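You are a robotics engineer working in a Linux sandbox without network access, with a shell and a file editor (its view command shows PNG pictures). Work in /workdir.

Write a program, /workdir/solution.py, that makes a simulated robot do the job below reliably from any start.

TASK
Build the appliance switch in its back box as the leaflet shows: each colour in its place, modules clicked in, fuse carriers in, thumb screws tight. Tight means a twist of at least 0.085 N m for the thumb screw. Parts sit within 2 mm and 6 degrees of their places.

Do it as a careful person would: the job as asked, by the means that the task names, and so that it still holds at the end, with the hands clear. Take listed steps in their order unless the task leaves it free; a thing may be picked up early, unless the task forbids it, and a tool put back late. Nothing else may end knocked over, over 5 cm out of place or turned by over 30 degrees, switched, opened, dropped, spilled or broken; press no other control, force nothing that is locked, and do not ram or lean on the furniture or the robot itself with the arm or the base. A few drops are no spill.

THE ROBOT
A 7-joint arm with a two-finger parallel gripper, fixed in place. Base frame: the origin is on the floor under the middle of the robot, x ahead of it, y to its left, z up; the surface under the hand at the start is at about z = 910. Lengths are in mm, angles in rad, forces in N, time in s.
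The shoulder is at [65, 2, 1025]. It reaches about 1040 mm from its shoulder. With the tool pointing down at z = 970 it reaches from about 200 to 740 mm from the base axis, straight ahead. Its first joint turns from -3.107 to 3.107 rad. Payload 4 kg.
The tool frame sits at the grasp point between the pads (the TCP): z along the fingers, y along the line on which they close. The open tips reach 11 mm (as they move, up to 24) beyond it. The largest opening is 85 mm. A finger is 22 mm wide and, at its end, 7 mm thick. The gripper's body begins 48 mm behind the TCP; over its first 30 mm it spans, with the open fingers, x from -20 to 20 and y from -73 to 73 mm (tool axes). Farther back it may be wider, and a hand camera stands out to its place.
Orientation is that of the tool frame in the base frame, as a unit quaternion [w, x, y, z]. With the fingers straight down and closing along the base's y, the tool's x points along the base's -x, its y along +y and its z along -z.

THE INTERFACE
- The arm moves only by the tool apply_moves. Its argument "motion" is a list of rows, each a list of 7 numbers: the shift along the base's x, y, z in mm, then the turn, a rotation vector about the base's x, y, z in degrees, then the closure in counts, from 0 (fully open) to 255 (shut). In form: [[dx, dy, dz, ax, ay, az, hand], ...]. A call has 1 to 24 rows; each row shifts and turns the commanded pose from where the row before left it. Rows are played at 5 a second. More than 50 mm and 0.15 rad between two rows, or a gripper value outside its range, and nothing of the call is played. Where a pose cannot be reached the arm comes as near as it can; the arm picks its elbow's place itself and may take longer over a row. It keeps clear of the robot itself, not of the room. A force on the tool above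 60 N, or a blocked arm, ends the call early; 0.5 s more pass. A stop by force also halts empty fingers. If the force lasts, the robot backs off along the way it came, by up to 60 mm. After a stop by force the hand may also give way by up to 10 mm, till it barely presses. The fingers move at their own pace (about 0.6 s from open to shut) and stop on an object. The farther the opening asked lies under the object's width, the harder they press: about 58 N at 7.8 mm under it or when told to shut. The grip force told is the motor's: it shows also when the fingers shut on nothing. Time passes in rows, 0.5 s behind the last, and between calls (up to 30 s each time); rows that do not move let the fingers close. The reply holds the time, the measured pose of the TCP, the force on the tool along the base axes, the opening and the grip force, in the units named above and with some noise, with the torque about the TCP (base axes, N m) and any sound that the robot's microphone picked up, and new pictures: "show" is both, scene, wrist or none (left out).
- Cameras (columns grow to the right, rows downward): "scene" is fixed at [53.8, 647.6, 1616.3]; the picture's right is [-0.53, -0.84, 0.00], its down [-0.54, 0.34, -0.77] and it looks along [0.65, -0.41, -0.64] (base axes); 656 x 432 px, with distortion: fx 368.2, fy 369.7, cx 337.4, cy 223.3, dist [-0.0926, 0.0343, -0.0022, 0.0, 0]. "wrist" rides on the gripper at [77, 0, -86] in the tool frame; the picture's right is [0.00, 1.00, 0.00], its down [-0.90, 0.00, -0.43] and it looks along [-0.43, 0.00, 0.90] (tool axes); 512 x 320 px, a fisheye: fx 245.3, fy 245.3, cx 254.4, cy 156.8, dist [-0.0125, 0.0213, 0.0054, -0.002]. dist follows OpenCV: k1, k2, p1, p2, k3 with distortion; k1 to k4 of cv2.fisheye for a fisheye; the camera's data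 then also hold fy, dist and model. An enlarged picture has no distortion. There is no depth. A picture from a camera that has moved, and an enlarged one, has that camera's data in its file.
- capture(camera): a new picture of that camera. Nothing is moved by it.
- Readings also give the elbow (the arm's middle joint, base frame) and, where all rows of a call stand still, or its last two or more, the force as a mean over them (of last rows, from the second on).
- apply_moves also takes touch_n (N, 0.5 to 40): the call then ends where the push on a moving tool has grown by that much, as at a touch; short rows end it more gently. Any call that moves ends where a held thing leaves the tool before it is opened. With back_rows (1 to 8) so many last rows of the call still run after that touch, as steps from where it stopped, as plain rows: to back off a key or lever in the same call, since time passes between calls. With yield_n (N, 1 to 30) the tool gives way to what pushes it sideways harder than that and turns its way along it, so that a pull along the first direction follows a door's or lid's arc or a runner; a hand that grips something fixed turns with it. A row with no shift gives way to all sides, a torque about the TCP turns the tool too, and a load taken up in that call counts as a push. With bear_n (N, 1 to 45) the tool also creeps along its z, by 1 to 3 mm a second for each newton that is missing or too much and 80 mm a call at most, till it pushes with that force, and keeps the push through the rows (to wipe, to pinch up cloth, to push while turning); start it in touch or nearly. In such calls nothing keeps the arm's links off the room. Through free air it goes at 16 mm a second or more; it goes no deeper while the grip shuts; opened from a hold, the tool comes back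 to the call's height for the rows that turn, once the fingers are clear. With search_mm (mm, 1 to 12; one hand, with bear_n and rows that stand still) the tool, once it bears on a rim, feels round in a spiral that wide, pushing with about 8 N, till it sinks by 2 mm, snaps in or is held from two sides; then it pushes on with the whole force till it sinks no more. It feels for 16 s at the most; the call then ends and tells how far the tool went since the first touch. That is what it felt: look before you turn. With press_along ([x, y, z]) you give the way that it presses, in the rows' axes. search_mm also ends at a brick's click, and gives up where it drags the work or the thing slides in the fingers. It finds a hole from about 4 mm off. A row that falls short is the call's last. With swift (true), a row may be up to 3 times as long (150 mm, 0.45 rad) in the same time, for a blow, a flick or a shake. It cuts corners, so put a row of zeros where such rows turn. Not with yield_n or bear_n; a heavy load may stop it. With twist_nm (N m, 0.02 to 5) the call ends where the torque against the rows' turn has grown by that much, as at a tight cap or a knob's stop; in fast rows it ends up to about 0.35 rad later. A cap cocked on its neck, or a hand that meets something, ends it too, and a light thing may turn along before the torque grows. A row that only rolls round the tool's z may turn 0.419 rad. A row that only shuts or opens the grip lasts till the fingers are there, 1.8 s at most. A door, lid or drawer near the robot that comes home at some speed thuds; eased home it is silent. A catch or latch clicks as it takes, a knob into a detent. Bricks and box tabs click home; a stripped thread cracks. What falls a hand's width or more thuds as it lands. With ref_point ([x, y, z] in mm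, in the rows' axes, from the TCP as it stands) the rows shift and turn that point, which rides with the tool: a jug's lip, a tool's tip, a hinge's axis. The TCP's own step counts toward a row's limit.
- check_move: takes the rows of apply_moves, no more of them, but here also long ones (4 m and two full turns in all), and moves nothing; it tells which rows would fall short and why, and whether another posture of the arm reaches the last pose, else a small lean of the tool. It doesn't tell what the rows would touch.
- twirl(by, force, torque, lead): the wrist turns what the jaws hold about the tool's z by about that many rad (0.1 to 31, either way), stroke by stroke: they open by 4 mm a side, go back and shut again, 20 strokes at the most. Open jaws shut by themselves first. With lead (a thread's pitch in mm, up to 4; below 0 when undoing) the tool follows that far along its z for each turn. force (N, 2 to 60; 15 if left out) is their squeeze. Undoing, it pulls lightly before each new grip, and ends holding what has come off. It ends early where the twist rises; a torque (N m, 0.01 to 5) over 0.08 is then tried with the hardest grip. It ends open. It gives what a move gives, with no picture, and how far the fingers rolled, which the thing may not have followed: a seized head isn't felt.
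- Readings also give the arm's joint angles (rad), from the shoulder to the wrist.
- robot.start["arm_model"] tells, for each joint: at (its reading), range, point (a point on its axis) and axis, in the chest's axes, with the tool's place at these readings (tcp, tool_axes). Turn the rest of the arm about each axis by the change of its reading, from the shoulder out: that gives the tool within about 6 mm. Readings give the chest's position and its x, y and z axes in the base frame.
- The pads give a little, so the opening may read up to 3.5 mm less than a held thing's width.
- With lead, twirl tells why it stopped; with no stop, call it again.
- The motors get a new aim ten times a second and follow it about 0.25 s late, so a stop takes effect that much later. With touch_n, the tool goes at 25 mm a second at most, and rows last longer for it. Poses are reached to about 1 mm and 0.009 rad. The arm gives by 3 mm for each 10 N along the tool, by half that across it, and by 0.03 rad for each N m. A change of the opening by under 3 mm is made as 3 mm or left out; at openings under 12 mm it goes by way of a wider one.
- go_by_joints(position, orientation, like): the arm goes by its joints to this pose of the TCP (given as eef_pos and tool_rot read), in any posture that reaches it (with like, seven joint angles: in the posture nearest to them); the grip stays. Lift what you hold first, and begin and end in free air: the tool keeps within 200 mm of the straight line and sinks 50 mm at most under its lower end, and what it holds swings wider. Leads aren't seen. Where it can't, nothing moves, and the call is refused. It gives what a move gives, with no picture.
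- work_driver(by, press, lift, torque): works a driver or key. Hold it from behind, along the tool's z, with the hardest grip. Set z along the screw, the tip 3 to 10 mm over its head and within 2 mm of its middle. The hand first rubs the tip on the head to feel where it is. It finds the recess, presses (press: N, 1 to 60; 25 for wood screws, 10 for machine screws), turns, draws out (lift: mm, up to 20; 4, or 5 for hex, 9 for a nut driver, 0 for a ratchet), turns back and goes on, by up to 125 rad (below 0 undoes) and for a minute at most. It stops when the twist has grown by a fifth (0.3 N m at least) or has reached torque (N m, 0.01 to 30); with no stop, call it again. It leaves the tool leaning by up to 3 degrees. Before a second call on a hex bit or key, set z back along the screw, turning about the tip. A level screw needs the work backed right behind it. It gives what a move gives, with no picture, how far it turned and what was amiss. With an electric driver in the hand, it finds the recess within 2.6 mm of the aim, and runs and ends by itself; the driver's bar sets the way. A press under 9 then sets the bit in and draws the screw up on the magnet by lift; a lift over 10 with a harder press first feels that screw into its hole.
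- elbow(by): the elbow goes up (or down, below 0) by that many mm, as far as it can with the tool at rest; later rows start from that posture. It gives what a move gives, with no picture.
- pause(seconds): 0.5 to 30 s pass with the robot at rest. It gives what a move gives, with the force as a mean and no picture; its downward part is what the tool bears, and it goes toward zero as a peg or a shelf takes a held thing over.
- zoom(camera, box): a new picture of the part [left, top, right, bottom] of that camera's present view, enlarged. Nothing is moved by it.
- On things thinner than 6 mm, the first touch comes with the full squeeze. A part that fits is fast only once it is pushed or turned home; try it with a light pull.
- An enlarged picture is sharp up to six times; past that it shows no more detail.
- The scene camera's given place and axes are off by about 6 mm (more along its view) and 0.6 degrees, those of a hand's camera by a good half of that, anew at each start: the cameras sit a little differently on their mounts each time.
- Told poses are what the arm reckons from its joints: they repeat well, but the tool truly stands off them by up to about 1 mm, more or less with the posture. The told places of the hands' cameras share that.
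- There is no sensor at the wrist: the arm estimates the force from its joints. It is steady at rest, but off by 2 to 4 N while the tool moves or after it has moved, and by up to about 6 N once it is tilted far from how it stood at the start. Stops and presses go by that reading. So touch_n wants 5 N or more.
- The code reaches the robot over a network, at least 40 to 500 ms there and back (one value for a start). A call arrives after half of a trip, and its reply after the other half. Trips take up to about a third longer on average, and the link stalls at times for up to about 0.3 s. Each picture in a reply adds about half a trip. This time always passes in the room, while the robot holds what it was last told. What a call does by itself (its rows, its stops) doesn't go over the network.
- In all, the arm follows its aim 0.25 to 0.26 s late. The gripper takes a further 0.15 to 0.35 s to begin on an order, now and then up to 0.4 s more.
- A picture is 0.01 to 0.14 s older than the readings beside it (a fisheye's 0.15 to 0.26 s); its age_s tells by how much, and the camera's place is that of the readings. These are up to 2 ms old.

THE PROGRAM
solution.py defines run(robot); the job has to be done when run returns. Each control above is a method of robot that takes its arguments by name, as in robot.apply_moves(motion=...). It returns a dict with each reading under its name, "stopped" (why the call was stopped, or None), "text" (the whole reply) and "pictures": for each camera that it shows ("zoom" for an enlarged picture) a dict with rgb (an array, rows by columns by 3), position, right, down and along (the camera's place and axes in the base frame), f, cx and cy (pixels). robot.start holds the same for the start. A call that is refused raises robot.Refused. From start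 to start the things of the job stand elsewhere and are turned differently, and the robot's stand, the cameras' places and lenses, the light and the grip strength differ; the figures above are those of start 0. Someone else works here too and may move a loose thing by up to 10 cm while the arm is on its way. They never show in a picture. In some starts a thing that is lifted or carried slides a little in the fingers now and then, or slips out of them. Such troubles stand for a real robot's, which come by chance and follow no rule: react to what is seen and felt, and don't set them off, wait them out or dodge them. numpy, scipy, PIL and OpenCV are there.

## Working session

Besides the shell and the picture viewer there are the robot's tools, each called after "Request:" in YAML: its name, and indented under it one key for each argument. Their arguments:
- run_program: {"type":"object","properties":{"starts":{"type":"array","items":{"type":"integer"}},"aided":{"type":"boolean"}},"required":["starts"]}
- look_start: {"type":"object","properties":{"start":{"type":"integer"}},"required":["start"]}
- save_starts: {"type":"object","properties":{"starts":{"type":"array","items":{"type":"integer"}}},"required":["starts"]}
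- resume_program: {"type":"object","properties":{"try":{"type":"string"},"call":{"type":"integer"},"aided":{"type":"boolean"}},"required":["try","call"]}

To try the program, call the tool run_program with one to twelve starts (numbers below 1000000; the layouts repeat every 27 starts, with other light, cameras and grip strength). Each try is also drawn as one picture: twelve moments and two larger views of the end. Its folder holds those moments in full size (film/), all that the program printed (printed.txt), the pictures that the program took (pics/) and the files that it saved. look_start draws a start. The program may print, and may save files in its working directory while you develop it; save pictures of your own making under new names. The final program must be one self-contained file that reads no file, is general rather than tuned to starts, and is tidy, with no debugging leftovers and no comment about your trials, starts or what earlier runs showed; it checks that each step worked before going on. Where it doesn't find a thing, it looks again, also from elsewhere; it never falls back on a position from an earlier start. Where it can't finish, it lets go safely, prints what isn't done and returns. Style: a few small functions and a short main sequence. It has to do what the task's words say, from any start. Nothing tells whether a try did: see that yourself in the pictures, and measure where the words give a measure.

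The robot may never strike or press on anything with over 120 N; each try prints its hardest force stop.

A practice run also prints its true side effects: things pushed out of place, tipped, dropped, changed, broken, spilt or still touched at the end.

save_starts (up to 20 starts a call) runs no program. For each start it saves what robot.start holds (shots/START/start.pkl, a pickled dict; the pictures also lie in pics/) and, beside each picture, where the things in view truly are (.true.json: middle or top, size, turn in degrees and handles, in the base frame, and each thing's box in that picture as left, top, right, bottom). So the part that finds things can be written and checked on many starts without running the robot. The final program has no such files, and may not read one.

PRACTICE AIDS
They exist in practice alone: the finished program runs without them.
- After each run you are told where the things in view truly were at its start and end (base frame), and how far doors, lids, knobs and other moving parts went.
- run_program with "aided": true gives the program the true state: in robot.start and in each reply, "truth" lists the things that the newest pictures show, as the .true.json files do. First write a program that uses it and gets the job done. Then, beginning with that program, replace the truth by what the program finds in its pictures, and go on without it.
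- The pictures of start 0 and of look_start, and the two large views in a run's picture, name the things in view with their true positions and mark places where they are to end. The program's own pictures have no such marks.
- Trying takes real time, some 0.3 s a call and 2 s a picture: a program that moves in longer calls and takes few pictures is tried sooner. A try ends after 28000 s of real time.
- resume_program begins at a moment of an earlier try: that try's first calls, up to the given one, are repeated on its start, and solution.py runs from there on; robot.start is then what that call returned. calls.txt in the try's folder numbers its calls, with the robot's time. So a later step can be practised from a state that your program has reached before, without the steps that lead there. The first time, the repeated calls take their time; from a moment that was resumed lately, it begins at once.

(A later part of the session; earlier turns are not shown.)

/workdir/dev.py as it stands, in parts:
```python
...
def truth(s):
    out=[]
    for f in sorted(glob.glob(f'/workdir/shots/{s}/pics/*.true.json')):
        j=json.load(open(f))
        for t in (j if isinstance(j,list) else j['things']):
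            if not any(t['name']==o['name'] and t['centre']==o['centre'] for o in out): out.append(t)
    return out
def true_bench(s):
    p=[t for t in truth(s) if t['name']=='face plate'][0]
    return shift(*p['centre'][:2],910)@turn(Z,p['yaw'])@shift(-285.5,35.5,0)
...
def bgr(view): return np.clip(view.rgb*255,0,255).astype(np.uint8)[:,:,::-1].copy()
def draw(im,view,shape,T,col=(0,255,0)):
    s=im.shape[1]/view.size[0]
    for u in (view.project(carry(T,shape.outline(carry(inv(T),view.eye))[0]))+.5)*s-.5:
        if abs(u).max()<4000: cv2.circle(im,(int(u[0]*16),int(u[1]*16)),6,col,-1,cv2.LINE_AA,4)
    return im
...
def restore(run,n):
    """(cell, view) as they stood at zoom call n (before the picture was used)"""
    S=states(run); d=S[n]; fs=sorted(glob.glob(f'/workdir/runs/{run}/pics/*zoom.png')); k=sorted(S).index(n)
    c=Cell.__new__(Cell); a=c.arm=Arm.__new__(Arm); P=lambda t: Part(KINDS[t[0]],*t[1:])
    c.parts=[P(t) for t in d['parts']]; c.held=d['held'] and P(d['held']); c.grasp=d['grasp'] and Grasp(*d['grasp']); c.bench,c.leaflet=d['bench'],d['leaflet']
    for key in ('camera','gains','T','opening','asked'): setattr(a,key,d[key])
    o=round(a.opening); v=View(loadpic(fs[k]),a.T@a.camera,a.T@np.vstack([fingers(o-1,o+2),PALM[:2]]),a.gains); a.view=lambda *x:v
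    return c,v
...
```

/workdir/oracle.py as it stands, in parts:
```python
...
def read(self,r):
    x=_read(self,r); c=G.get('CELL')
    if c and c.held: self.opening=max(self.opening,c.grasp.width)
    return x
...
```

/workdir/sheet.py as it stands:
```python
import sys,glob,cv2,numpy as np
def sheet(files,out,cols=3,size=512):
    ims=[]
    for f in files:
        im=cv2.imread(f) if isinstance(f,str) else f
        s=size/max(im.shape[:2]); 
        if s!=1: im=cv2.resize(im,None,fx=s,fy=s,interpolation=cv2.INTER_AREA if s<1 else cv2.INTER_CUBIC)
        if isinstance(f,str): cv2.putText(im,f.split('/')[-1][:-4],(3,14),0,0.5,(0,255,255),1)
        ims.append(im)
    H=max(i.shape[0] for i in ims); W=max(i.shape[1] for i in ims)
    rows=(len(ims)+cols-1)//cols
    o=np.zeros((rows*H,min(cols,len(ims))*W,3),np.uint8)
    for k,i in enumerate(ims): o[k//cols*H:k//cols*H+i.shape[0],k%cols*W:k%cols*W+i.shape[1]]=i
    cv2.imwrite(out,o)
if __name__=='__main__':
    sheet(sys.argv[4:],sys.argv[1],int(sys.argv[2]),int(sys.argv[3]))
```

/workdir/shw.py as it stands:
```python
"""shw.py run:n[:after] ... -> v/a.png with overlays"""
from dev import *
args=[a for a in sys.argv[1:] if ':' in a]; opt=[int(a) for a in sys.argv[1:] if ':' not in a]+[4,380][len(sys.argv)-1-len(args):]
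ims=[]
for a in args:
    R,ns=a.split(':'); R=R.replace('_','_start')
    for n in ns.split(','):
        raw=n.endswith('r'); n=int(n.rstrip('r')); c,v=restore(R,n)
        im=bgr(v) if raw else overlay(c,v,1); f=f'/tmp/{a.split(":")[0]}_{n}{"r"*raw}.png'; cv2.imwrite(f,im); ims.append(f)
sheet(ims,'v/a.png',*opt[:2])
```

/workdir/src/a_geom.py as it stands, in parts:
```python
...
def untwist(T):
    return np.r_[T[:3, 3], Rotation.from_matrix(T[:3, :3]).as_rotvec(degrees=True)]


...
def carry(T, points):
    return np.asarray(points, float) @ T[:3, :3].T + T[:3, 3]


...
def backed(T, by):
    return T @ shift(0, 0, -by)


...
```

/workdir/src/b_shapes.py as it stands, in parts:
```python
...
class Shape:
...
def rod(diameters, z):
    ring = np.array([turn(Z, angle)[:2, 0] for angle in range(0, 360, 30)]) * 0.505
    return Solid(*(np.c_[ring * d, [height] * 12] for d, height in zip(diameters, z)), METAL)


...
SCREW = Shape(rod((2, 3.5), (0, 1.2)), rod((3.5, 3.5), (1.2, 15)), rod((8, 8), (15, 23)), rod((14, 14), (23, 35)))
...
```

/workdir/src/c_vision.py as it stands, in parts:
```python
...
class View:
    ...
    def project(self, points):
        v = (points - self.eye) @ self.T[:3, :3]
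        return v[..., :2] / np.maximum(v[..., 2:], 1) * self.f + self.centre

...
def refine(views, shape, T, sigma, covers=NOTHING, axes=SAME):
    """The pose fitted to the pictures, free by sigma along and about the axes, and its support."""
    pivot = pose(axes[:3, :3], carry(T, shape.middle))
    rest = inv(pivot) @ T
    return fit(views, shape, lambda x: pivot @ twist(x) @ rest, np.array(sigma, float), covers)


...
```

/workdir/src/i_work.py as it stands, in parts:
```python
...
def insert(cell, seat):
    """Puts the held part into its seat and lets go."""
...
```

View /workdir/v/a.png

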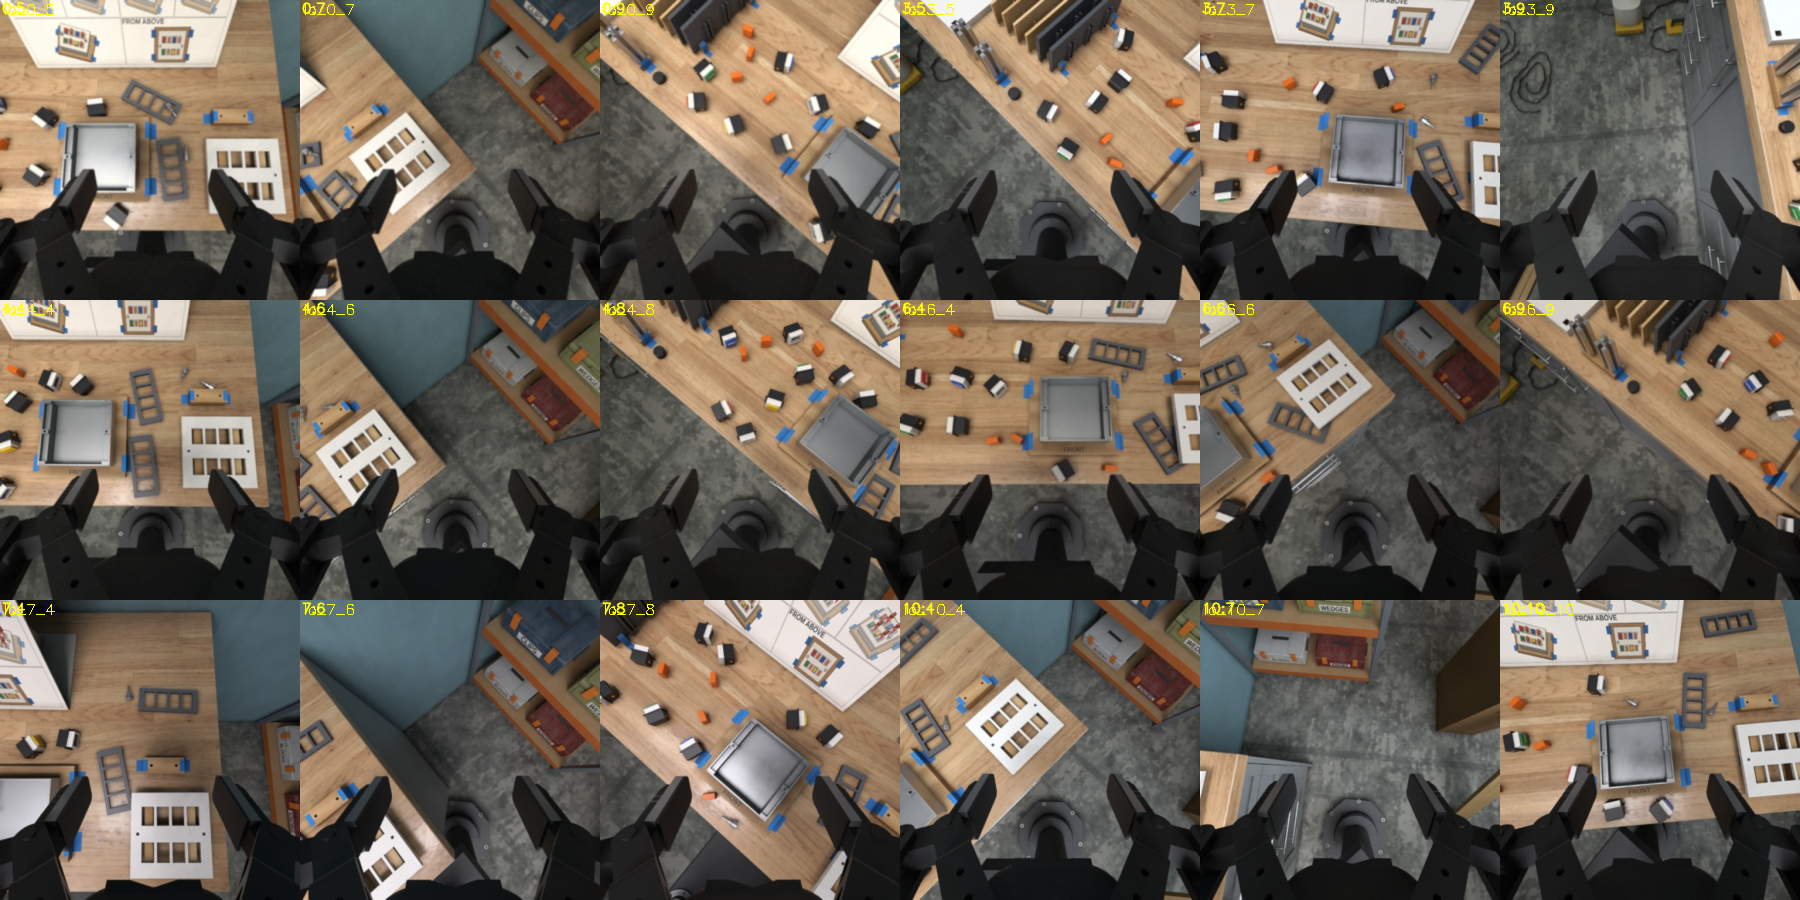

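```bash
cd /workdir && for r in 016_start2 017_start3 017_start4 017_start6; do echo == $r; n=$(grep -n "plan face plate" runs/$r/log.txt | head -1 | cut -d: -f1); tail -n +$n runs/$r/log.txt | grep -vE "\]    \.|  seen|  new|  gone|plan " | grep -vE "carrier" | head -62 | cut -c1-140; done
```

```text
== 016_start2
[507 959s] take face plate 33.4 left 0.87 [-0.17 -0.76  0.39 -0.29  0.02 -0.05]
[511 966s] in hand [ 0.56 -0.08  0.01  0.13  0.53 -0.1 ] 0.77
[511 966s] host [ 0.05 -0.24  0.19  0.04  0.01  0.03] 0.71
[514 969s] touch 10.82 [  0.47  -0.06 -10.82   0.     0.03   0.22]
[518 974s] seated face plate [-0.18 -0.78 10.86 -0.23  0.02 -0.33] 0.8
[518 974s] TROUBLE there is no free way
[519 976s] TROUBLE there is no free way
[528 988s] take thumb screw 14 left 0.59 [-0.06 -0.09  0.58  0.35  0.14 -0.1 ]
[532 998s] put down thumb screw 0.14 [-255.15  -68.76    7.07   52.35   90.76   90.76]
[543 1015s] take thumb screw 14 left 0.62 [-0.52 -0.1   0.31  0.08 -0.11 -0.08]
[547 1022s] in hand [ 0.84 -0.01  0.48  0.01  0.54 -0.01] 0.58
[547 1022s] host [-1.68 -0.33 -0.02  0.07  0.04  0.07] 0.19
[553 1029s] touch 3.74 [-2.05  0.2  -3.26  0.04 -0.14  0.13]
[558 1037s] screw stands [ 0.27 -0.41  4.44 -0.49  0.82  0.  ] 0.68
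[565 1092s] twirled 0 -1.59
[566 1151s] twirled 0 -3.29
[567 1209s] twirled 0 -4.99
[568 1230s] twirled 1 -4.39
[569 1242s] twirled 2 -4.29
[573 1245s] seated thumb screw [-0.03  0.11 -0.   -0.04 -0.12  0.  ] 0.71
[573 1245s] TROUBLE there is no free way
[574 1247s] TROUBLE there is no free way
[575 1248s] TROUBLE there is no free way
[576 1250s] TROUBLE there is no free way
[577 1251s] TROUBLE there is no free way
[578 1252s] TROUBLE there is no free way
[579 1254s] TROUBLE there is no free way
[580 1255s] TROUBLE there is no free way
[581 1257s] end, cpu 104.32
== 017_start3
[394 876s] take face plate 33.4 left 0.52 [-0.06 -0.17  0.49 -0.03 -0.17 -0.02]
[398 884s] in hand [-0.34 -0.26  0.18] [ 0.09  0.08 -0.15] 0.77
[398 884s] host [-0.19 -0.27  0.37  0.07  0.01 -0.06] 0.72
[400 887s] touch 10.83 [  0.11   0.63 -10.82  -0.09   0.21   0.28]
[404 892s] stands face plate [ 0.43 -0.1  11.21 -0.15 -0.14 -0.28] 0.76
[407 899s] pressed 11.22
[408 901s] TROUBLE the face plate does not go home
[425 927s] stands face plate [ 0.71  0.47  7.84 -0.13 -6.45 -0.31] 0.72
[428 935s] pressed 0.12
[433 945s] take thumb screw 14 left 0.59 [-0.26  0.04  0.53  0.27 -0.22 -0.05]
[437 955s] put down thumb screw -0.31 [-143.1    44.54    7.07   75.75  -58.07  -58.07]
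[444 970s] take thumb screw 14 left 0.87 [-0.38  0.75  0.24  0.28 -0.16 -0.19]
[449 981s] in hand [-0.27 -0.18  1.3 ] [ 0.01  5.35 -0.01] 0.64
[449 981s] host [-0.2  -1.42  0.58  0.05 -0.02  0.01] 0.83
[451 984s] touch 3.16 [-2.63 -0.31 -1.78 -0.08  0.12  0.06]
[455 991s] stands thumb screw [-0.6   0.4   2.25 -0.01  0.24 -0.  ] 0.69
[458 1045s] twirled 0 -0.94
[459 1102s] twirled 0 -2.94
[460 1161s] twirled 0 -3.64
[461 1173s] twirled 1 -3.54
[462 1194s] twirled 2 -3.24
[467 1198s] stands thumb screw [ 0.36  0.43 -0.46 -0.03  0.13 -0.01] 0.71
[471 1207s] take thumb screw 14 left 0.33 [ 0.18 -0.27 -0.05  0.1   0.21  0.02]
[475 1217s] put down thumb screw -0.53 [-143.1    44.54    7.07   75.75  -58.07  -58.07]
[482 1233s] take thumb screw 14 left 0.89 [ 0.66  0.59  0.04  0.26 -0.2  -0.08]
[487 1243s] in hand [ 0.03 -0.09  0.63] [-0.01  0.19  0.02] 0.73
[487 1243s] host [-1.4  -0.26  0.37  0.01 -0.01  0.01] 0.86
[489 1247s] touch 4.06 [-2.65  1.21 -3.09  0.23 -0.11 -0.07]
[493 1254s] stands thumb screw [ 0.79  0.13  2.32 -0.05 -0.15  0.02] 0.68
[496 1306s] twirled 0 -0.7
[497 1364s] twirled 0 -0.7
[498 1422s] twirled 0 -1.3
[499 1434s] twirled 1 -1.2
[500 1445s] twirled 2 -1.2
[505 1455s] stands thumb screw [ 0.36  0.09  0.08 -0.29 -0.1   0.03] 0.7
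[525 1503s] in hand [-0.16 -0.16  0.95] [-0.07 -0.7   0.01] 0.75
[525 1503s] host [ 0.01  1.5   0.05 -0.01  0.01  0.01] 0.98
[527 1506s] touch -0.3 [-0.19 -0.23  0.3  -0.11  0.03 -0.06]
[528 1509s] pushed -0.5 [ 0.02 -0.44  0.5   0.23 -0.2  -0.05] False
[541 1533s] in hand [-0.74 -0.2   0.6 ] [-0.3  -0.86  0.14] 0.75
[541 1533s] host [-0.13  1.29 -0.06 -0.01  0.    0.01] 0.88
[543 1537s] touch 9.46 [-0.02 -0.2  -9.47  0.09  0.1   0.03]
[544 1538s] bore -0.54
[545 1542s] pushed -1.24 [-0.11  0.63  1.23  0.13  0.2   0.13] False
[558 1564s] in hand [-0.83 -0.15  0.43] [-0.09 -0.88  0.01] 0.76
[558 1564s] host [-0.02  1.19  0.08 -0.01  0.01  0.  ] 0.98
[560 1567s] touch -0.53 [-0.55  0.05  0.52  0.25  0.13 -0.21]
[561 1570s] pushed -0.73 [-0.27 -0.38  0.72  0.27 -0.23 -0.21] False
[574 1596s] in hand [-0.21 -0.21  0.04] [-0.08 -0.75 -0.01] 0.9
[574 1596s] host [-0.3   1.31 -0.01 -0.01  0.   -0.06] 0.85
[576 1599s] touch -0.86 [ 0.1   0.09  0.87  0.05  0.19 -0.09]
[577 1602s] pushed -1.16 [ 0.24  0.23  1.17  0.16  0.15 -0.09] False
[584 1613s] end, cpu 115.7
== 017_start4
[343 749s] take face plate 33.4 left 0.87 [-0.28 -0.58  0.58  0.06 -0.11  0.01]
[347 755s] in hand [ 0.08  0.02 -0.26] [-0.05  0.14 -0.19] 0.78
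[347 755s] host [-0.19  0.72  0.27 -0.13  0.    0.07] 0.7
[349 759s] touch 10.94 [  0.24   0.21 -10.94   0.06   0.04  -0.04]
[353 764s] stands face plate [ 0.65  1.45 -0.11 -0.28 -0.35  0.25] 0.88
[357 773s] take thumb screw 14 left 0.85 [-0.15  0.23  0.8  -0.01  0.03  0.19]
[362 786s] put down thumb screw 0.02 [-144.85  -51.24    7.07   80.94  -46.7   -46.7 ]
[369 801s] take thumb screw 14 left 0.69 [-0.04 -0.67  0.18 -0.26  0.2  -0.19]
[374 810s] in hand [ 1.22  0.04 -1.85] [-0.   5.3 -0. ] 0.65
[374 810s] host [ 0.2  -0.6   0.44  0.02  0.02  0.24] 0.85
[376 814s] touch 15.3 [-11.48   0.56 -10.13  -0.09   0.18  -0.15]
[377 815s] bore 15.2
[378 826s] searched 5.8 [-1.27  4.49 -7.55  1.2  -0.35  0.5 ]
[383 835s] stands thumb screw [ 0.43  2.48 -0.11 -1.27  0.61  0.02] 0.6
[386 888s] twirled 0 -1.77
[387 946s] twirled 0 -2.57
[388 1004s] twirled 0 -3.77
[389 1029s] twirled 1 -3.67
[390 1041s] twirled 2 -3.57
[395 1047s] stands thumb screw [-0.23  0.3  -1.09 -0.04 -0.06  0.03] 0.7
[399 1057s] take thumb screw 3.5 left 0.17 [-0.01 -0.15 -0.08 -0.19  0.12  0.02]
[404 1073s] put down thumb screw -0.28 [-144.85  -51.24    7.07   80.94  -46.7   -46.7 ]
[411 1087s] take thumb screw 14 left 0.95 [-0.03  0.45  0.83 -0.11  0.02  0.18]
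[415 1096s] in hand [-0.06  0.   -0.14] [-0.02  0.47  0.02] 0.69
[415 1096s] host [-1.51 -1.11  0.39 -0.01  0.06  0.95] 0.76
[417 1100s] touch 6.85 [-5.34 -0.74 -4.34  0.23 -0.18 -0.18]
[418 1101s] bore 6.65
[423 1111s] stands thumb screw [ 0.24 -0.37  9.63  0.11  1.03 -0.01] 0.49
[425 1115s] stands thumb screw [ 0.64  0.59  9.85 -0.79  0.89 -0.01] 0.4
[427 1122s] stands thumb screw [ 0.94  0.77  5.21 -0.99  1.42  0.  ] 0.46
[427 1122s] TROUBLE the thumb screw is not in its place
[448 1153s] TROUBLE no thumb screw was found
[469 1185s] TROUBLE no thumb screw was found
[490 1217s] TROUBLE no thumb screw was found
[511 1247s] TROUBLE no thumb screw was found
[532 1278s] TROUBLE no thumb screw was found
[553 1310s] TROUBLE no thumb screw was found
[574 1342s] TROUBLE no thumb screw was found
[595 1374s] TROUBLE no thumb screw was found
[610 1399s] TROUBLE no thumb screw was found
[612 1406s] end, cpu 139.88
== 017_start6
[334 722s] take face plate 33.4 left 0.93 [ 0.37 -0.77  0.39 -0.19  0.25  0.08]
[338 728s] in hand [-0.18 -0.06 -0.11] [ 0.13 -0.08 -0.09] 0.77
[338 728s] host [-0.08  0.13 -0.12  0.1   0.    0.17] 0.76
[340 732s] touch 11.11 [  0.54   0.29 -11.1    0.13  -0.06   0.25]
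[344 736s] stands face plate [ 1.04  1.01 -0.24 -0.23  0.28  0.04] 0.8
[348 745s] take thumb screw 14 left 0.49 [ 0.41 -0.01  0.27  0.08 -0.03  0.01]
[353 758s] put down thumb screw -0.13 [-271.21  -64.87    7.07   87.73  -23.64  -23.64]
[360 774s] take thumb screw 14 left 0.6 [-0.23 -0.46  0.3   0.28 -0.07 -0.05]
[364 782s] in hand [ 0.41 -0.02  0.62] [ 0.01  0.65 -0.01] 0.68
[364 782s] host [ 0.95 -0.19  0.39 -0.03 -0.02  0.01] 0.88
[366 785s] touch 14.86 [ -7.63   0.4  -12.75  -0.07  -0.03  -0.42]
[367 787s] bore 14.86
[368 791s] searched 6.66 [-3.69  1.36 -5.55 -0.23  0.29  0.31]
[373 800s] stands thumb screw [-0.37  0.    0.62 -0.18  0.07  0.02] 0.27
[375 804s] stands thumb screw [-1.27 -0.1   4.28 -0.24 -0.95 -0.  ] 0.3
[377 810s] stands thumb screw [-0.21  0.15  0.01  0.18 -0.12  0.  ] 0.3
[377 810s] TROUBLE the thumb screw is not in its place
[402 849s] take thumb screw 35 left 0.79 [-0.16  0.53  0.56  0.16 -0.05 -0.17]
[406 860s] put down thumb screw -0.82 [-297.5   -79.95    7.07   69.36   69.17   69.16]
[412 871s] take thumb screw 14 left 0.87 [ 0.17  0.67 -0.53  0.09  0.34  0.19]
[417 882s] in hand [ 0.   -0.06  0.4 ] [ 0.01  0.25 -0.01] 0.59
[417 882s] host [-1.78 -0.3   0.05 -0.01  0.02 -0.05] 0.77
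[419 885s] touch 25.94 [-18.69   1.11 -17.99   0.01  -0.19  -0.1 ]
[420 886s] bore 25.44
[421 899s] searched 20.74 [-12.06  -4.93 -17.29   0.09  -0.62   0.34]
[425 904s] in hand [-1.39  0.    9.12] [ 0.   -0.21  0.  ] 0.36
[425 904s] TROUBLE the thumb screw has turned in the fingers
[430 917s] put down thumb screw 0.99 [-257.5   -79.95    7.07   69.36   69.17   69.16]
[453 956s] TROUBLE no thumb screw was found
[478 997s] TROUBLE the thumb screw is not where it was
[504 1040s] TROUBLE the thumb screw is not where it was
[526 1078s] TROUBLE no thumb screw was found
[551 1119s] TROUBLE the thumb screw is not where it was
[576 1159s] TROUBLE the thumb screw is not where it was
[597 1195s] TROUBLE no thumb screw was found
[622 1237s] TROUBLE the thumb screw is not where it was
[623 1240s] end, cpu 155.54
```

```bash
cd /workdir && cat > /tmp/r.py <<'E'
from dev import *
D={}
for s in range(14):
    B=true_bench(s)
    for t in truth(s):
        n=t['name']; k='module' if 'module' in n else n
        D.setdefault(k,[]).append(np.r_[carry(inv(B),t['centre']),s])
for k,v in D.items():
    v=np.array(v); print(k,len(v),v[:,:3].min(0),v[:,:3].max(0))
for k in ('grid frame','thumb screw'):
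    print(k,[tuple(x.round().astype(int).tolist()) for x in D[k]])
E
python3 - <<'E'
import sys; sys.path.insert(0,'/workdir'); exec(open('/tmp/r.py').read())
E
```

```text
grid frame 28 [100.5 -69.5   4. ] [288.5 303.2   4. ]
fuse carrier 56 [-395.44 -121.5    12.  ] [ 73.5 240.5  12. ]
face plate 14 [285.5 -35.5  26. ] [285.5 -35.5  26. ]
module 112 [-427.5 -127.5   13. ] [123.5 239.5  13. ]
thumb screw 14 [  59.5 -131.5    7. ] [358.5 251.5  12. ]
grid frame [(144, -24, 4, 0), (101, 128, 4, 0), (158, -32, 4, 1), (136, 122, 4, 1), (140, -28, 4, 2), (190, 144, 4, 2), (264, 274, 4, 3), (160, -30, 4, 3), (132, -64, 4, 4), (136, 94, 4, 4), (134, 50, 4, 5), (223, 224, 4, 5), (190, -62, 4, 6), (112, 150, 4, 6), (174, 60, 4, 7), (288, 234, 4, 7), (166, -38, 4, 8), (137, 134, 4, 8), (150, 90, 4, 9), (288, 202, 4, 9), (249, 303, 4, 10), (139, 111, 4, 10), (140, -40, 4, 11), (162, 154, 4, 11), (160, -70, 4, 12), (256, 196, 4, 12), (160, -28, 4, 13), (200, 126, 4, 13)]
thumb screw [(176, 12, 7, 0), (358, 120, 7, 1), (256, -132, 7, 2), (133, 76, 7, 3), (276, 122, 7, 4), (91, 152, 7, 5), (244, 142, 7, 6), (200, 252, 7, 7), (132, 82, 12, 8), (60, 128, 7, 9), (181, 86, 7, 10), (176, 148, 9, 11), (356, 72, 7, 12), (358, 202, 7, 13)]
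```

```bash
cd /workdir && awk -F'[][ ]' '$2>=398 && $2<=409' runs/017_start3/log.txt | cut -c1-230; awk -F'[][ ]' '$2>=425 && $2<=429' runs/017_start3/log.txt | cut -c1-230;  python3 shw.py 017_3:404r,425r 016_2:518r 017_4:353r 2 700
```

```text
[398 884s] in hand [-0.34 -0.26  0.18] [ 0.09  0.08 -0.15] 0.77
[398 884s] host [-0.19 -0.27  0.37  0.07  0.01 -0.06] 0.72
[399 885s]    . ('apply_moves', {}, 1) [385.3, -334.2, 1015.1] F [-0.6, -1.2, 0.8] op 32.8 q3 0.34 
[400 887s]    . ('apply_moves', {'touch_n': 6}, 2) [384.5, -334.9, 996.9] F [2.1, -2.1, 3.0] op 32.8 q3 0.34 
[400 887s] touch 10.83 [  0.11   0.63 -10.82  -0.09   0.21   0.28]
[401 889s]    . ('apply_moves', {}, 1) [384.5, -334.8, 996.9] F [2.2, -1.7, 3.0] op 38.0 q3 0.34 
[402 890s]    . ('apply_moves', {}, 3) [385.1, -334.6, 1057.2] F [-0.1, -0.8, -0.2] op 38.0 q3 0.35 
[403 892s]    . ('apply_moves', {}, 3) [382.3, -315.5, 1067.0] F [1.1, -1.3, -0.1] op 38.0 q3 0.34 
[404 892s] stands face plate [ 0.43 -0.1  11.21 -0.15 -0.14 -0.28] 0.76
[405 894s]    . ('apply_moves', {}, 3) [373.5, -302.1, 1026.8] F [0.7, -1.9, 1.5] op 0.0 q3 0.33 
[406 896s]    . ('apply_moves', {'touch_n': 6}, 2) [372.9, -302.3, 1002.6] F [-0.8, -0.9, 3.7] op 0.0 q3 0.33 
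[407 899s]    . ('apply_moves', {'bear_n': 15, 'press_along': [0, 0, -1]}, 12) [373.1, -302.6, 1002.5] F [-2.0, 0.7, 14.4] op 0.0 q3 0.33 
[407 899s] pressed 11.22
[408 901s]    . ('apply_moves', {}, 3) [373.0, -302.5, 1056.5] F [0.2, 0.9, 1.1] op 0.0 q3 0.34 
[408 901s] TROUBLE the face plate does not go home
[409 902s]    . ('apply_moves', {}, 1) [373.1, -302.5, 1056.3] F [0.3, 0.6, 1.1] op 0.0 q3 0.34 
[425 927s] stands face plate [ 0.71  0.47  7.84 -0.13 -6.45 -0.31] 0.72
[426 929s]    . ('apply_moves', {}, 3) [372.9, -302.3, 1026.6] F [-0.2, -1.2, 2.3] op 0.0 q3 0.36 
[427 932s]    . ('apply_moves', {'touch_n': 6}, 2) [373.1, -302.0, 991.5] F [1.1, -0.8, 3.5] op 0.0 q3 0.35 
[428 935s]    . ('apply_moves', {'bear_n': 15, 'press_along': [0, 0, -1]}, 12) [373.1, -302.1, 991.4] F [-0.3, 0.9, 15.9] op 0.0 q3 0.35 
[428 935s] pressed 0.12
[429 937s]    . ('apply_moves', {}, 4) [373.2, -302.3, 1045.6] F [-0.6, 1.0, 0.6] op 0.0 q3 0.36 
[429 937s] plan thumb screw [(0, 9, 1.7), (60, 9, 1.2), (60, 0, 1.5), (7, 0, 2.4)] 206
```

View /workdir/v/a.png

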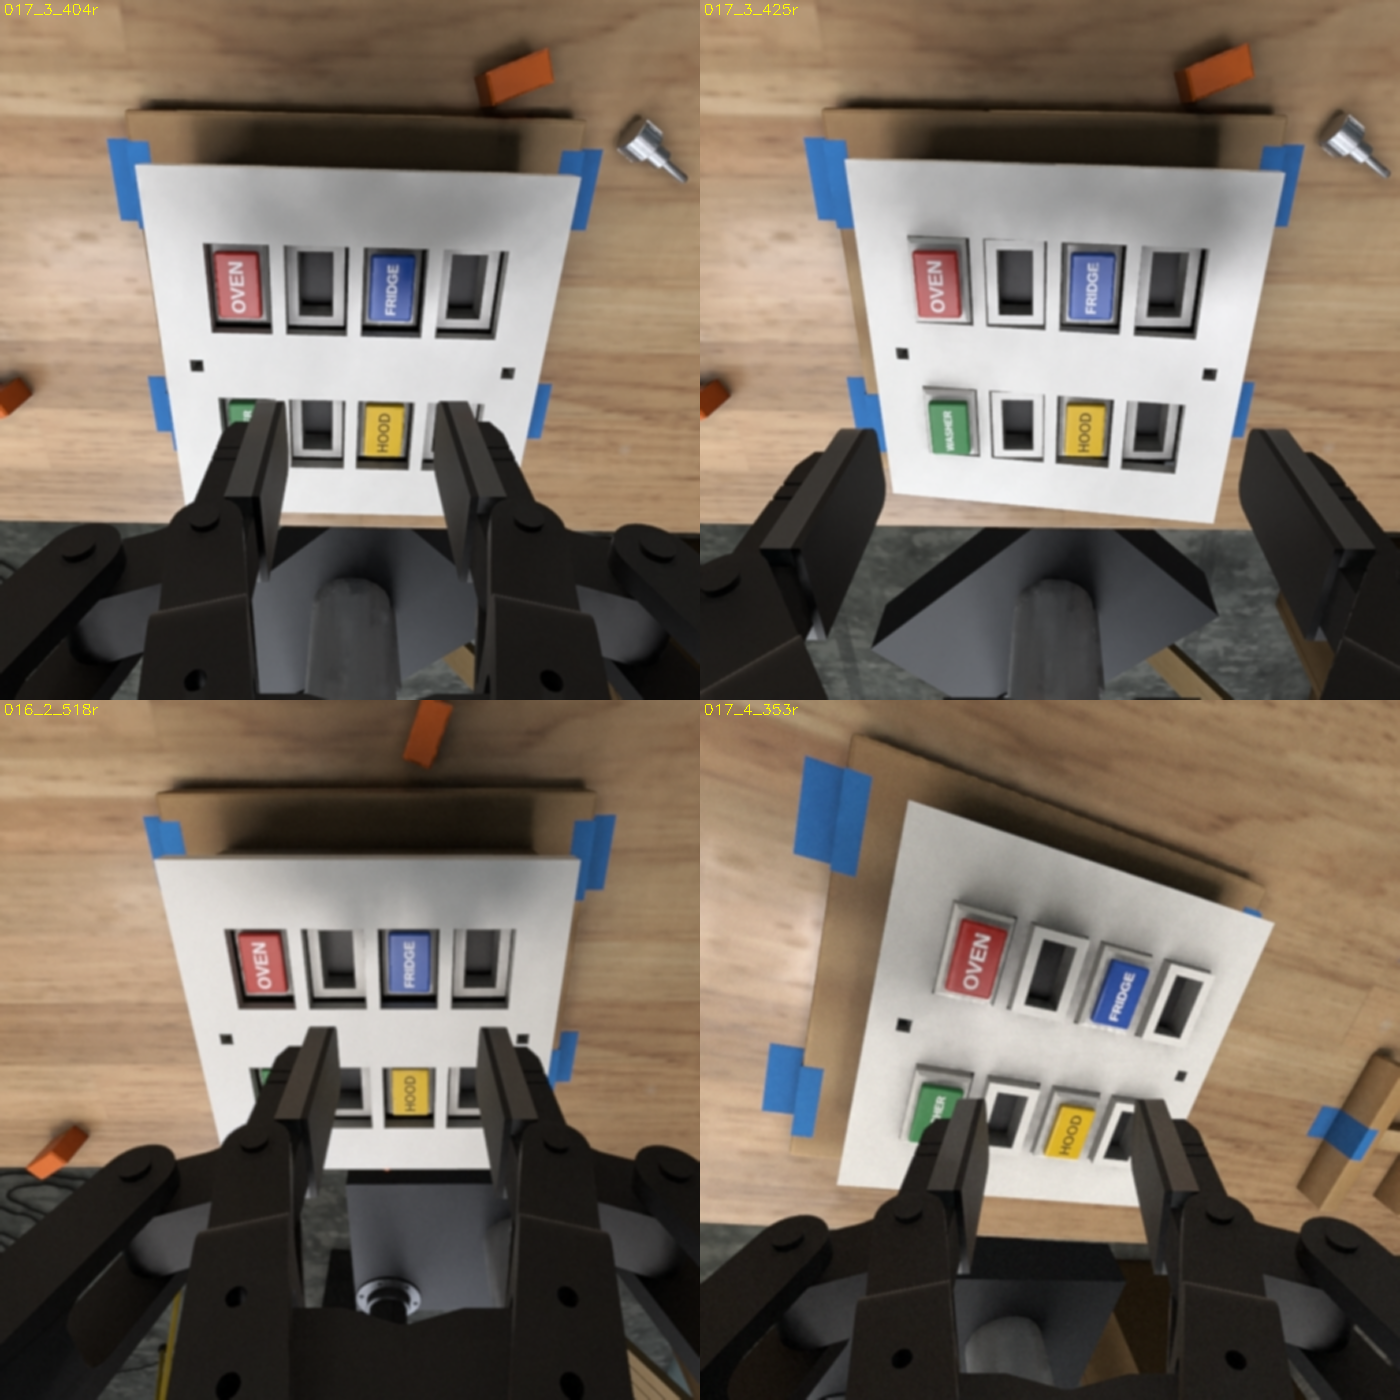

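```bash
cd /workdir && python3 shw.py 017_3:449,487 017_4:374,415 017_6:364 016_2:547r 3 640
```

```text
(no output)
```

View /workdir/v/a.png

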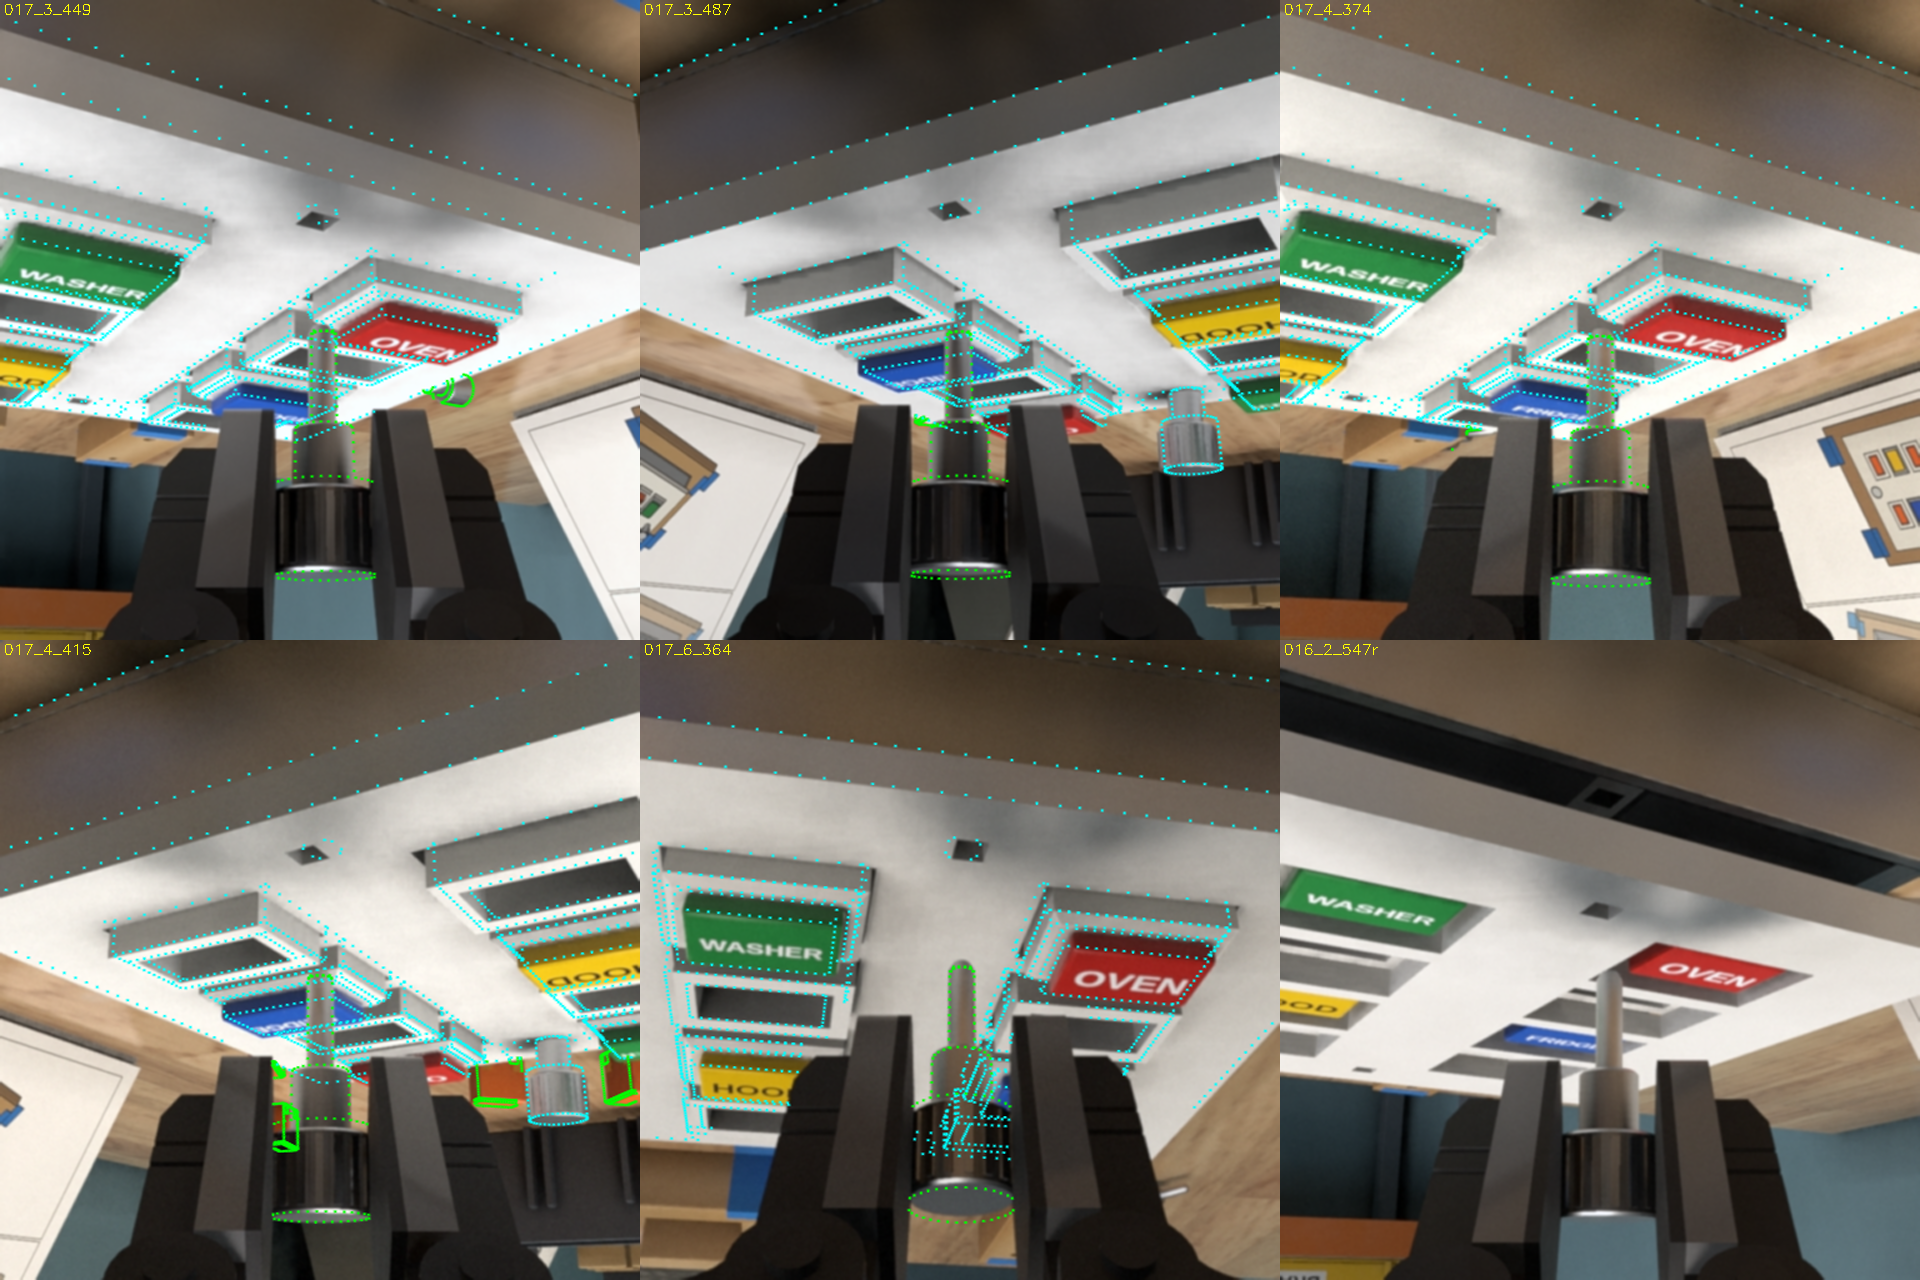

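```bash
cd /workdir && cat > /tmp/s1.py <<'E'
from dev import *
ims=[]
for R,n in (('017_start3',449),('017_start3',487),('017_start4',374),('017_start4',415),('017_start6',364),('017_start6',417)):
    c,v=restore(R,n); p=c.held; A=c.arm.T
    out=[refine([v],SCREW,backed(A,-slid)@p.T,(size,.2,size,.3,1.5*size,.3),axes=A) for slid,size in ((0,1),(4,1.5),(0,3),(9,2))]
    print(R,n,[(round(float(s),2),(carry(inv(A)@T,SCREW.middle)-carry(p.T,SCREW.middle)).round(1).tolist(),round(float(untwist(inv(A)@T@inv(p.T))[4]),1)) for T,s in out])
    im=cv2.resize(bgr(v),None,fx=3,fy=3,interpolation=cv2.INTER_CUBIC); draw(im,v,SCREW,out[0][0])
    u=(v.project(carry(out[0][0],SCREW.middle))*3).astype(int); im=im[max(0,u[1]-400):u[1]+420,u[0]-170:u[0]+170]; ims.append(cv2.resize(im,(340,820)))
cv2.imwrite('v/a.png',np.hstack(ims))
E
python3 - <<'E'
import sys; sys.path.insert(0,'/workdir'); exec(open('/tmp/s1.py').read())
E
```

```text
017_start3 449 [(0.57, [0.5, -0.2, 0.6], 0.9), (0.56, [-0.5, -0.1, 2.2], 2.0), (0.64, [-0.3, -0.2, 1.3], 5.4), (0.53, [-1.9, -0.1, 4.9], 2.6)]
017_start3 487 [(0.73, [0.0, -0.1, 0.6], 0.2), (0.68, [-0.7, -0.0, 1.9], -1.5), (0.73, [-0.2, -0.1, 1.2], -2.0), (0.64, [-2.5, 0.0, 5.1], 2.5)]
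017_start4 374 [(0.59, [0.4, 0.1, -0.1], 0.5), (0.63, [-1.3, 0.0, 2.0], 0.5), (0.65, [1.2, 0.0, -1.8], 5.3), (0.6, [-3.1, 0.0, 5.4], 4.8)]
017_start4 415 [(0.69, [-0.1, 0.0, -0.1], 0.5), (0.66, [-1.2, -0.0, 1.3], 0.7), (0.71, [1.1, -0.1, -2.1], 5.5), (0.42, [-2.1, 0.0, 6.8], -2.6)]
017_start6 364 [(0.68, [0.4, -0.0, 0.6], 0.6), (0.7, [-0.9, -0.0, 2.3], 1.4), (0.7, [-0.1, -0.0, 1.3], 1.1), (0.66, [-1.8, -0.0, 3.4], 1.8)]
017_start6 417 [(0.59, [0.0, -0.1, 0.4], 0.3), (0.63, [-1.7, -0.0, 2.4], 0.2), (0.61, [0.1, -0.1, -0.1], 3.8), (0.59, [-3.7, -0.0, 5.8], 1.2)]
```

View /workdir/v/a.png

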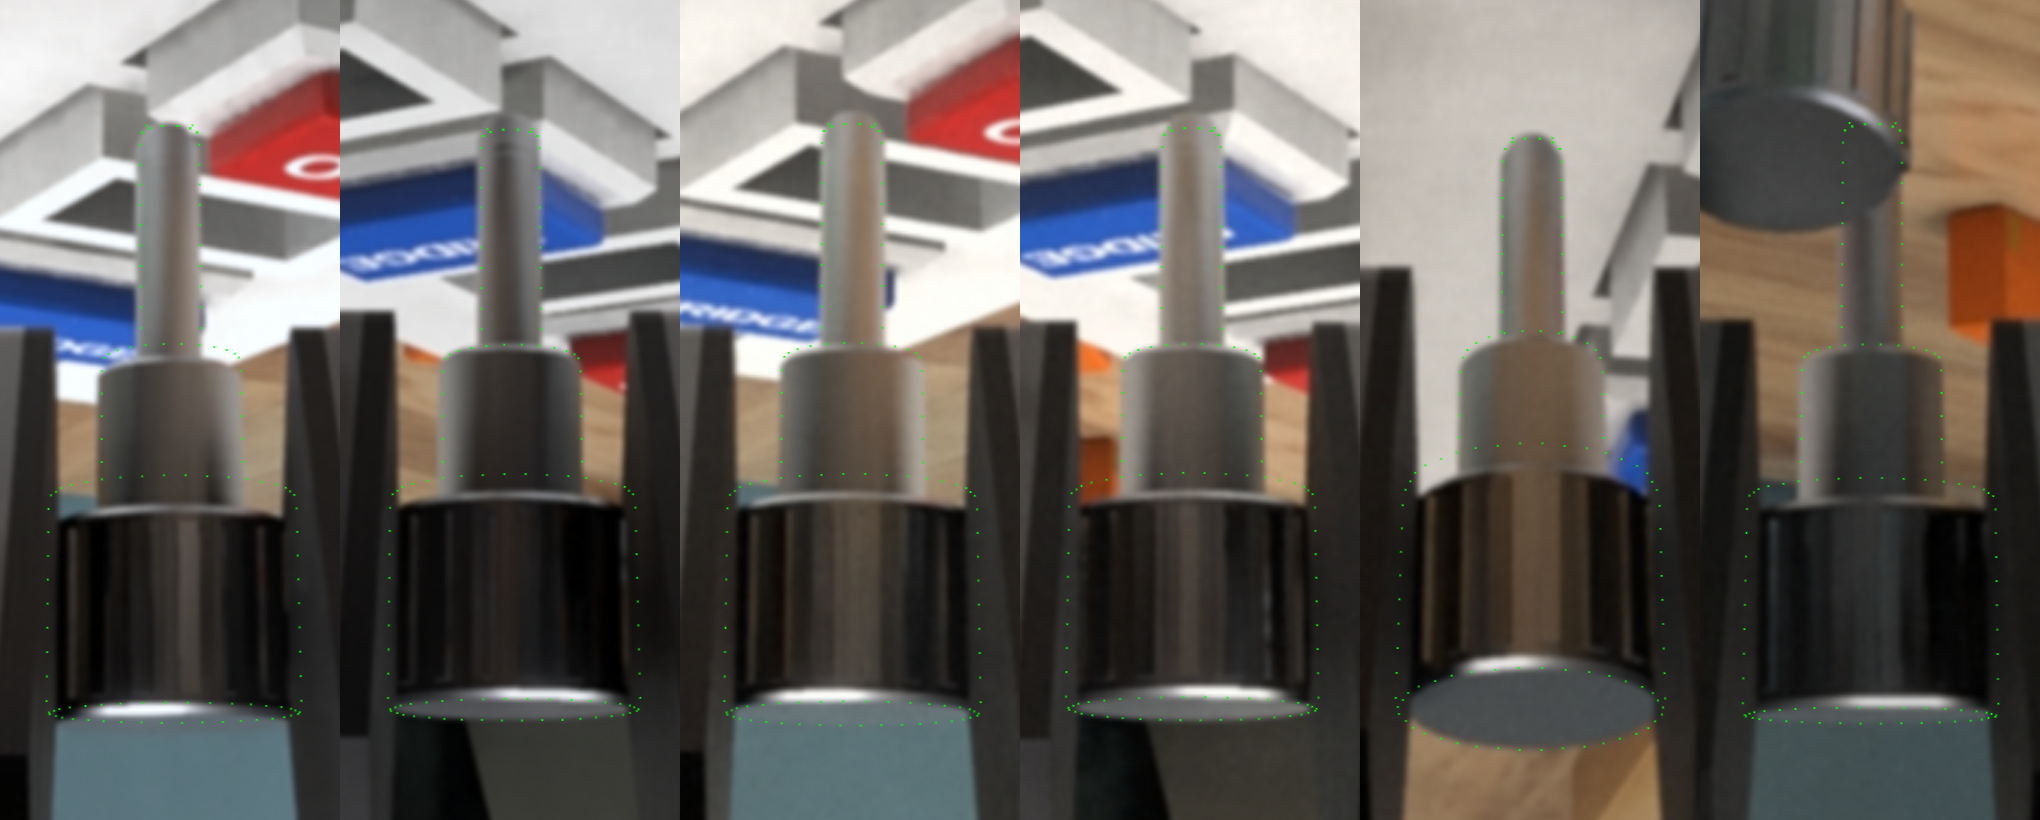

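```bash
cd /workdir && cat > /tmp/s2.py <<'E'
from dev import *
print([t for t in truth(4) if 'screw' in t['name']])
D=[restore(R,n) for R,n in (('017_start3',449),('017_start3',487),('017_start4',374),('017_start4',415),('017_start6',364))]
def shape(z0,z1,z2,tip=1.0):
    return Shape(rod((1.6,3.5),(z0,z0+tip)),rod((3.5,3.5),(z0+tip,z1)),rod((8,8),(z1,z2)),rod((14,14),(z2,35)))
res=[]
for z0,z1,z2 in product((-.8,-.4,0),(14.6,15,15.4),(23.5,24,24.4)):
    sh=shape(z0,z1,z2)
    s=[refine([v],sh,c.arm.T@c.held.T,(1,.2,1,.3,1.5,.3),axes=c.arm.T)[1] for c,v in D]
    res.append((np.mean(s),z0,z1,z2))
for r in sorted(res)[::-1][:6]: print(np.round(r,3))
sh=shape(*sorted(res)[-1][1:])
for c,v in D:
    p=c.held; A=c.arm.T
    out=[refine([v],sh,backed(A,-slid)@p.T,(size,.2,size,.3,1.5*size,.3),axes=A) for slid,size in ((0,1),(4,1.5),(0,3),(9,2))]
    print([(round(float(s),2),(carry(inv(A)@T,SCREW.middle)-carry(p.T,SCREW.middle)).round(1).tolist(),round(float(untwist(inv(A)@T@inv(p.T))[4]),1)) for T,s in out])
E
python3 - <<'E'
import sys; sys.path.insert(0,'/workdir'); exec(open('/tmp/s2.py').read())
E
```

```text
[{'name': 'thumb screw', 'centre': [651.0, -126.0, 917.0], 'size': [14.0, 14.0, 35.0], 'yaw': -34.0, 'tilt': 90, 'foot_top_z': [909.0, 925.0], 'box': [361, 127, 374, 133]}]
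[ 0.78 -0.4  15.4  24.4 ]
[ 0.78  0.   15.4  24.4 ]
[ 0.75  0.   15.   24.4 ]
[ 0.75 -0.8  15.4  24.4 ]
[ 0.75 -0.4  15.   24.4 ]
[ 0.74 -0.8  15.   24.4 ]
[(0.71, [0.2, -0.2, 0.0], 0.4), (0.66, [-1.7, -0.1, 3.3], 2.4), (0.71, [0.1, -0.2, 0.1], 0.7), (0.67, [-2.4, -0.1, 4.5], 3.1)]
[(0.82, [0.7, -0.1, -0.1], 0.6), (0.73, [-1.1, -0.1, 2.4], -2.0), (0.82, [0.9, -0.1, -0.4], 0.8), (0.69, [-1.8, -0.1, 4.3], 3.1)]
[(0.78, [0.3, 0.0, -0.1], 0.2), (0.72, [-0.3, 0.0, 0.9], 0.7), (0.78, [0.4, 0.0, -0.2], 0.3), (0.64, [-2.4, 0.0, 5.0], 2.7)]
[(0.82, [0.3, -0.0, -0.5], 0.5), (0.74, [-0.4, -0.0, 0.5], 0.4), (0.85, [0.7, -0.0, -1.0], 0.8), (0.57, [-3.4, 0.1, 5.9], 1.2)]
[(0.77, [0.1, -0.0, 0.8], 0.0), (0.79, [-0.9, -0.0, 2.2], 0.7), (0.79, [-0.5, -0.0, 1.6], 0.5), (0.75, [-1.5, -0.0, 3.0], 1.0)]
```

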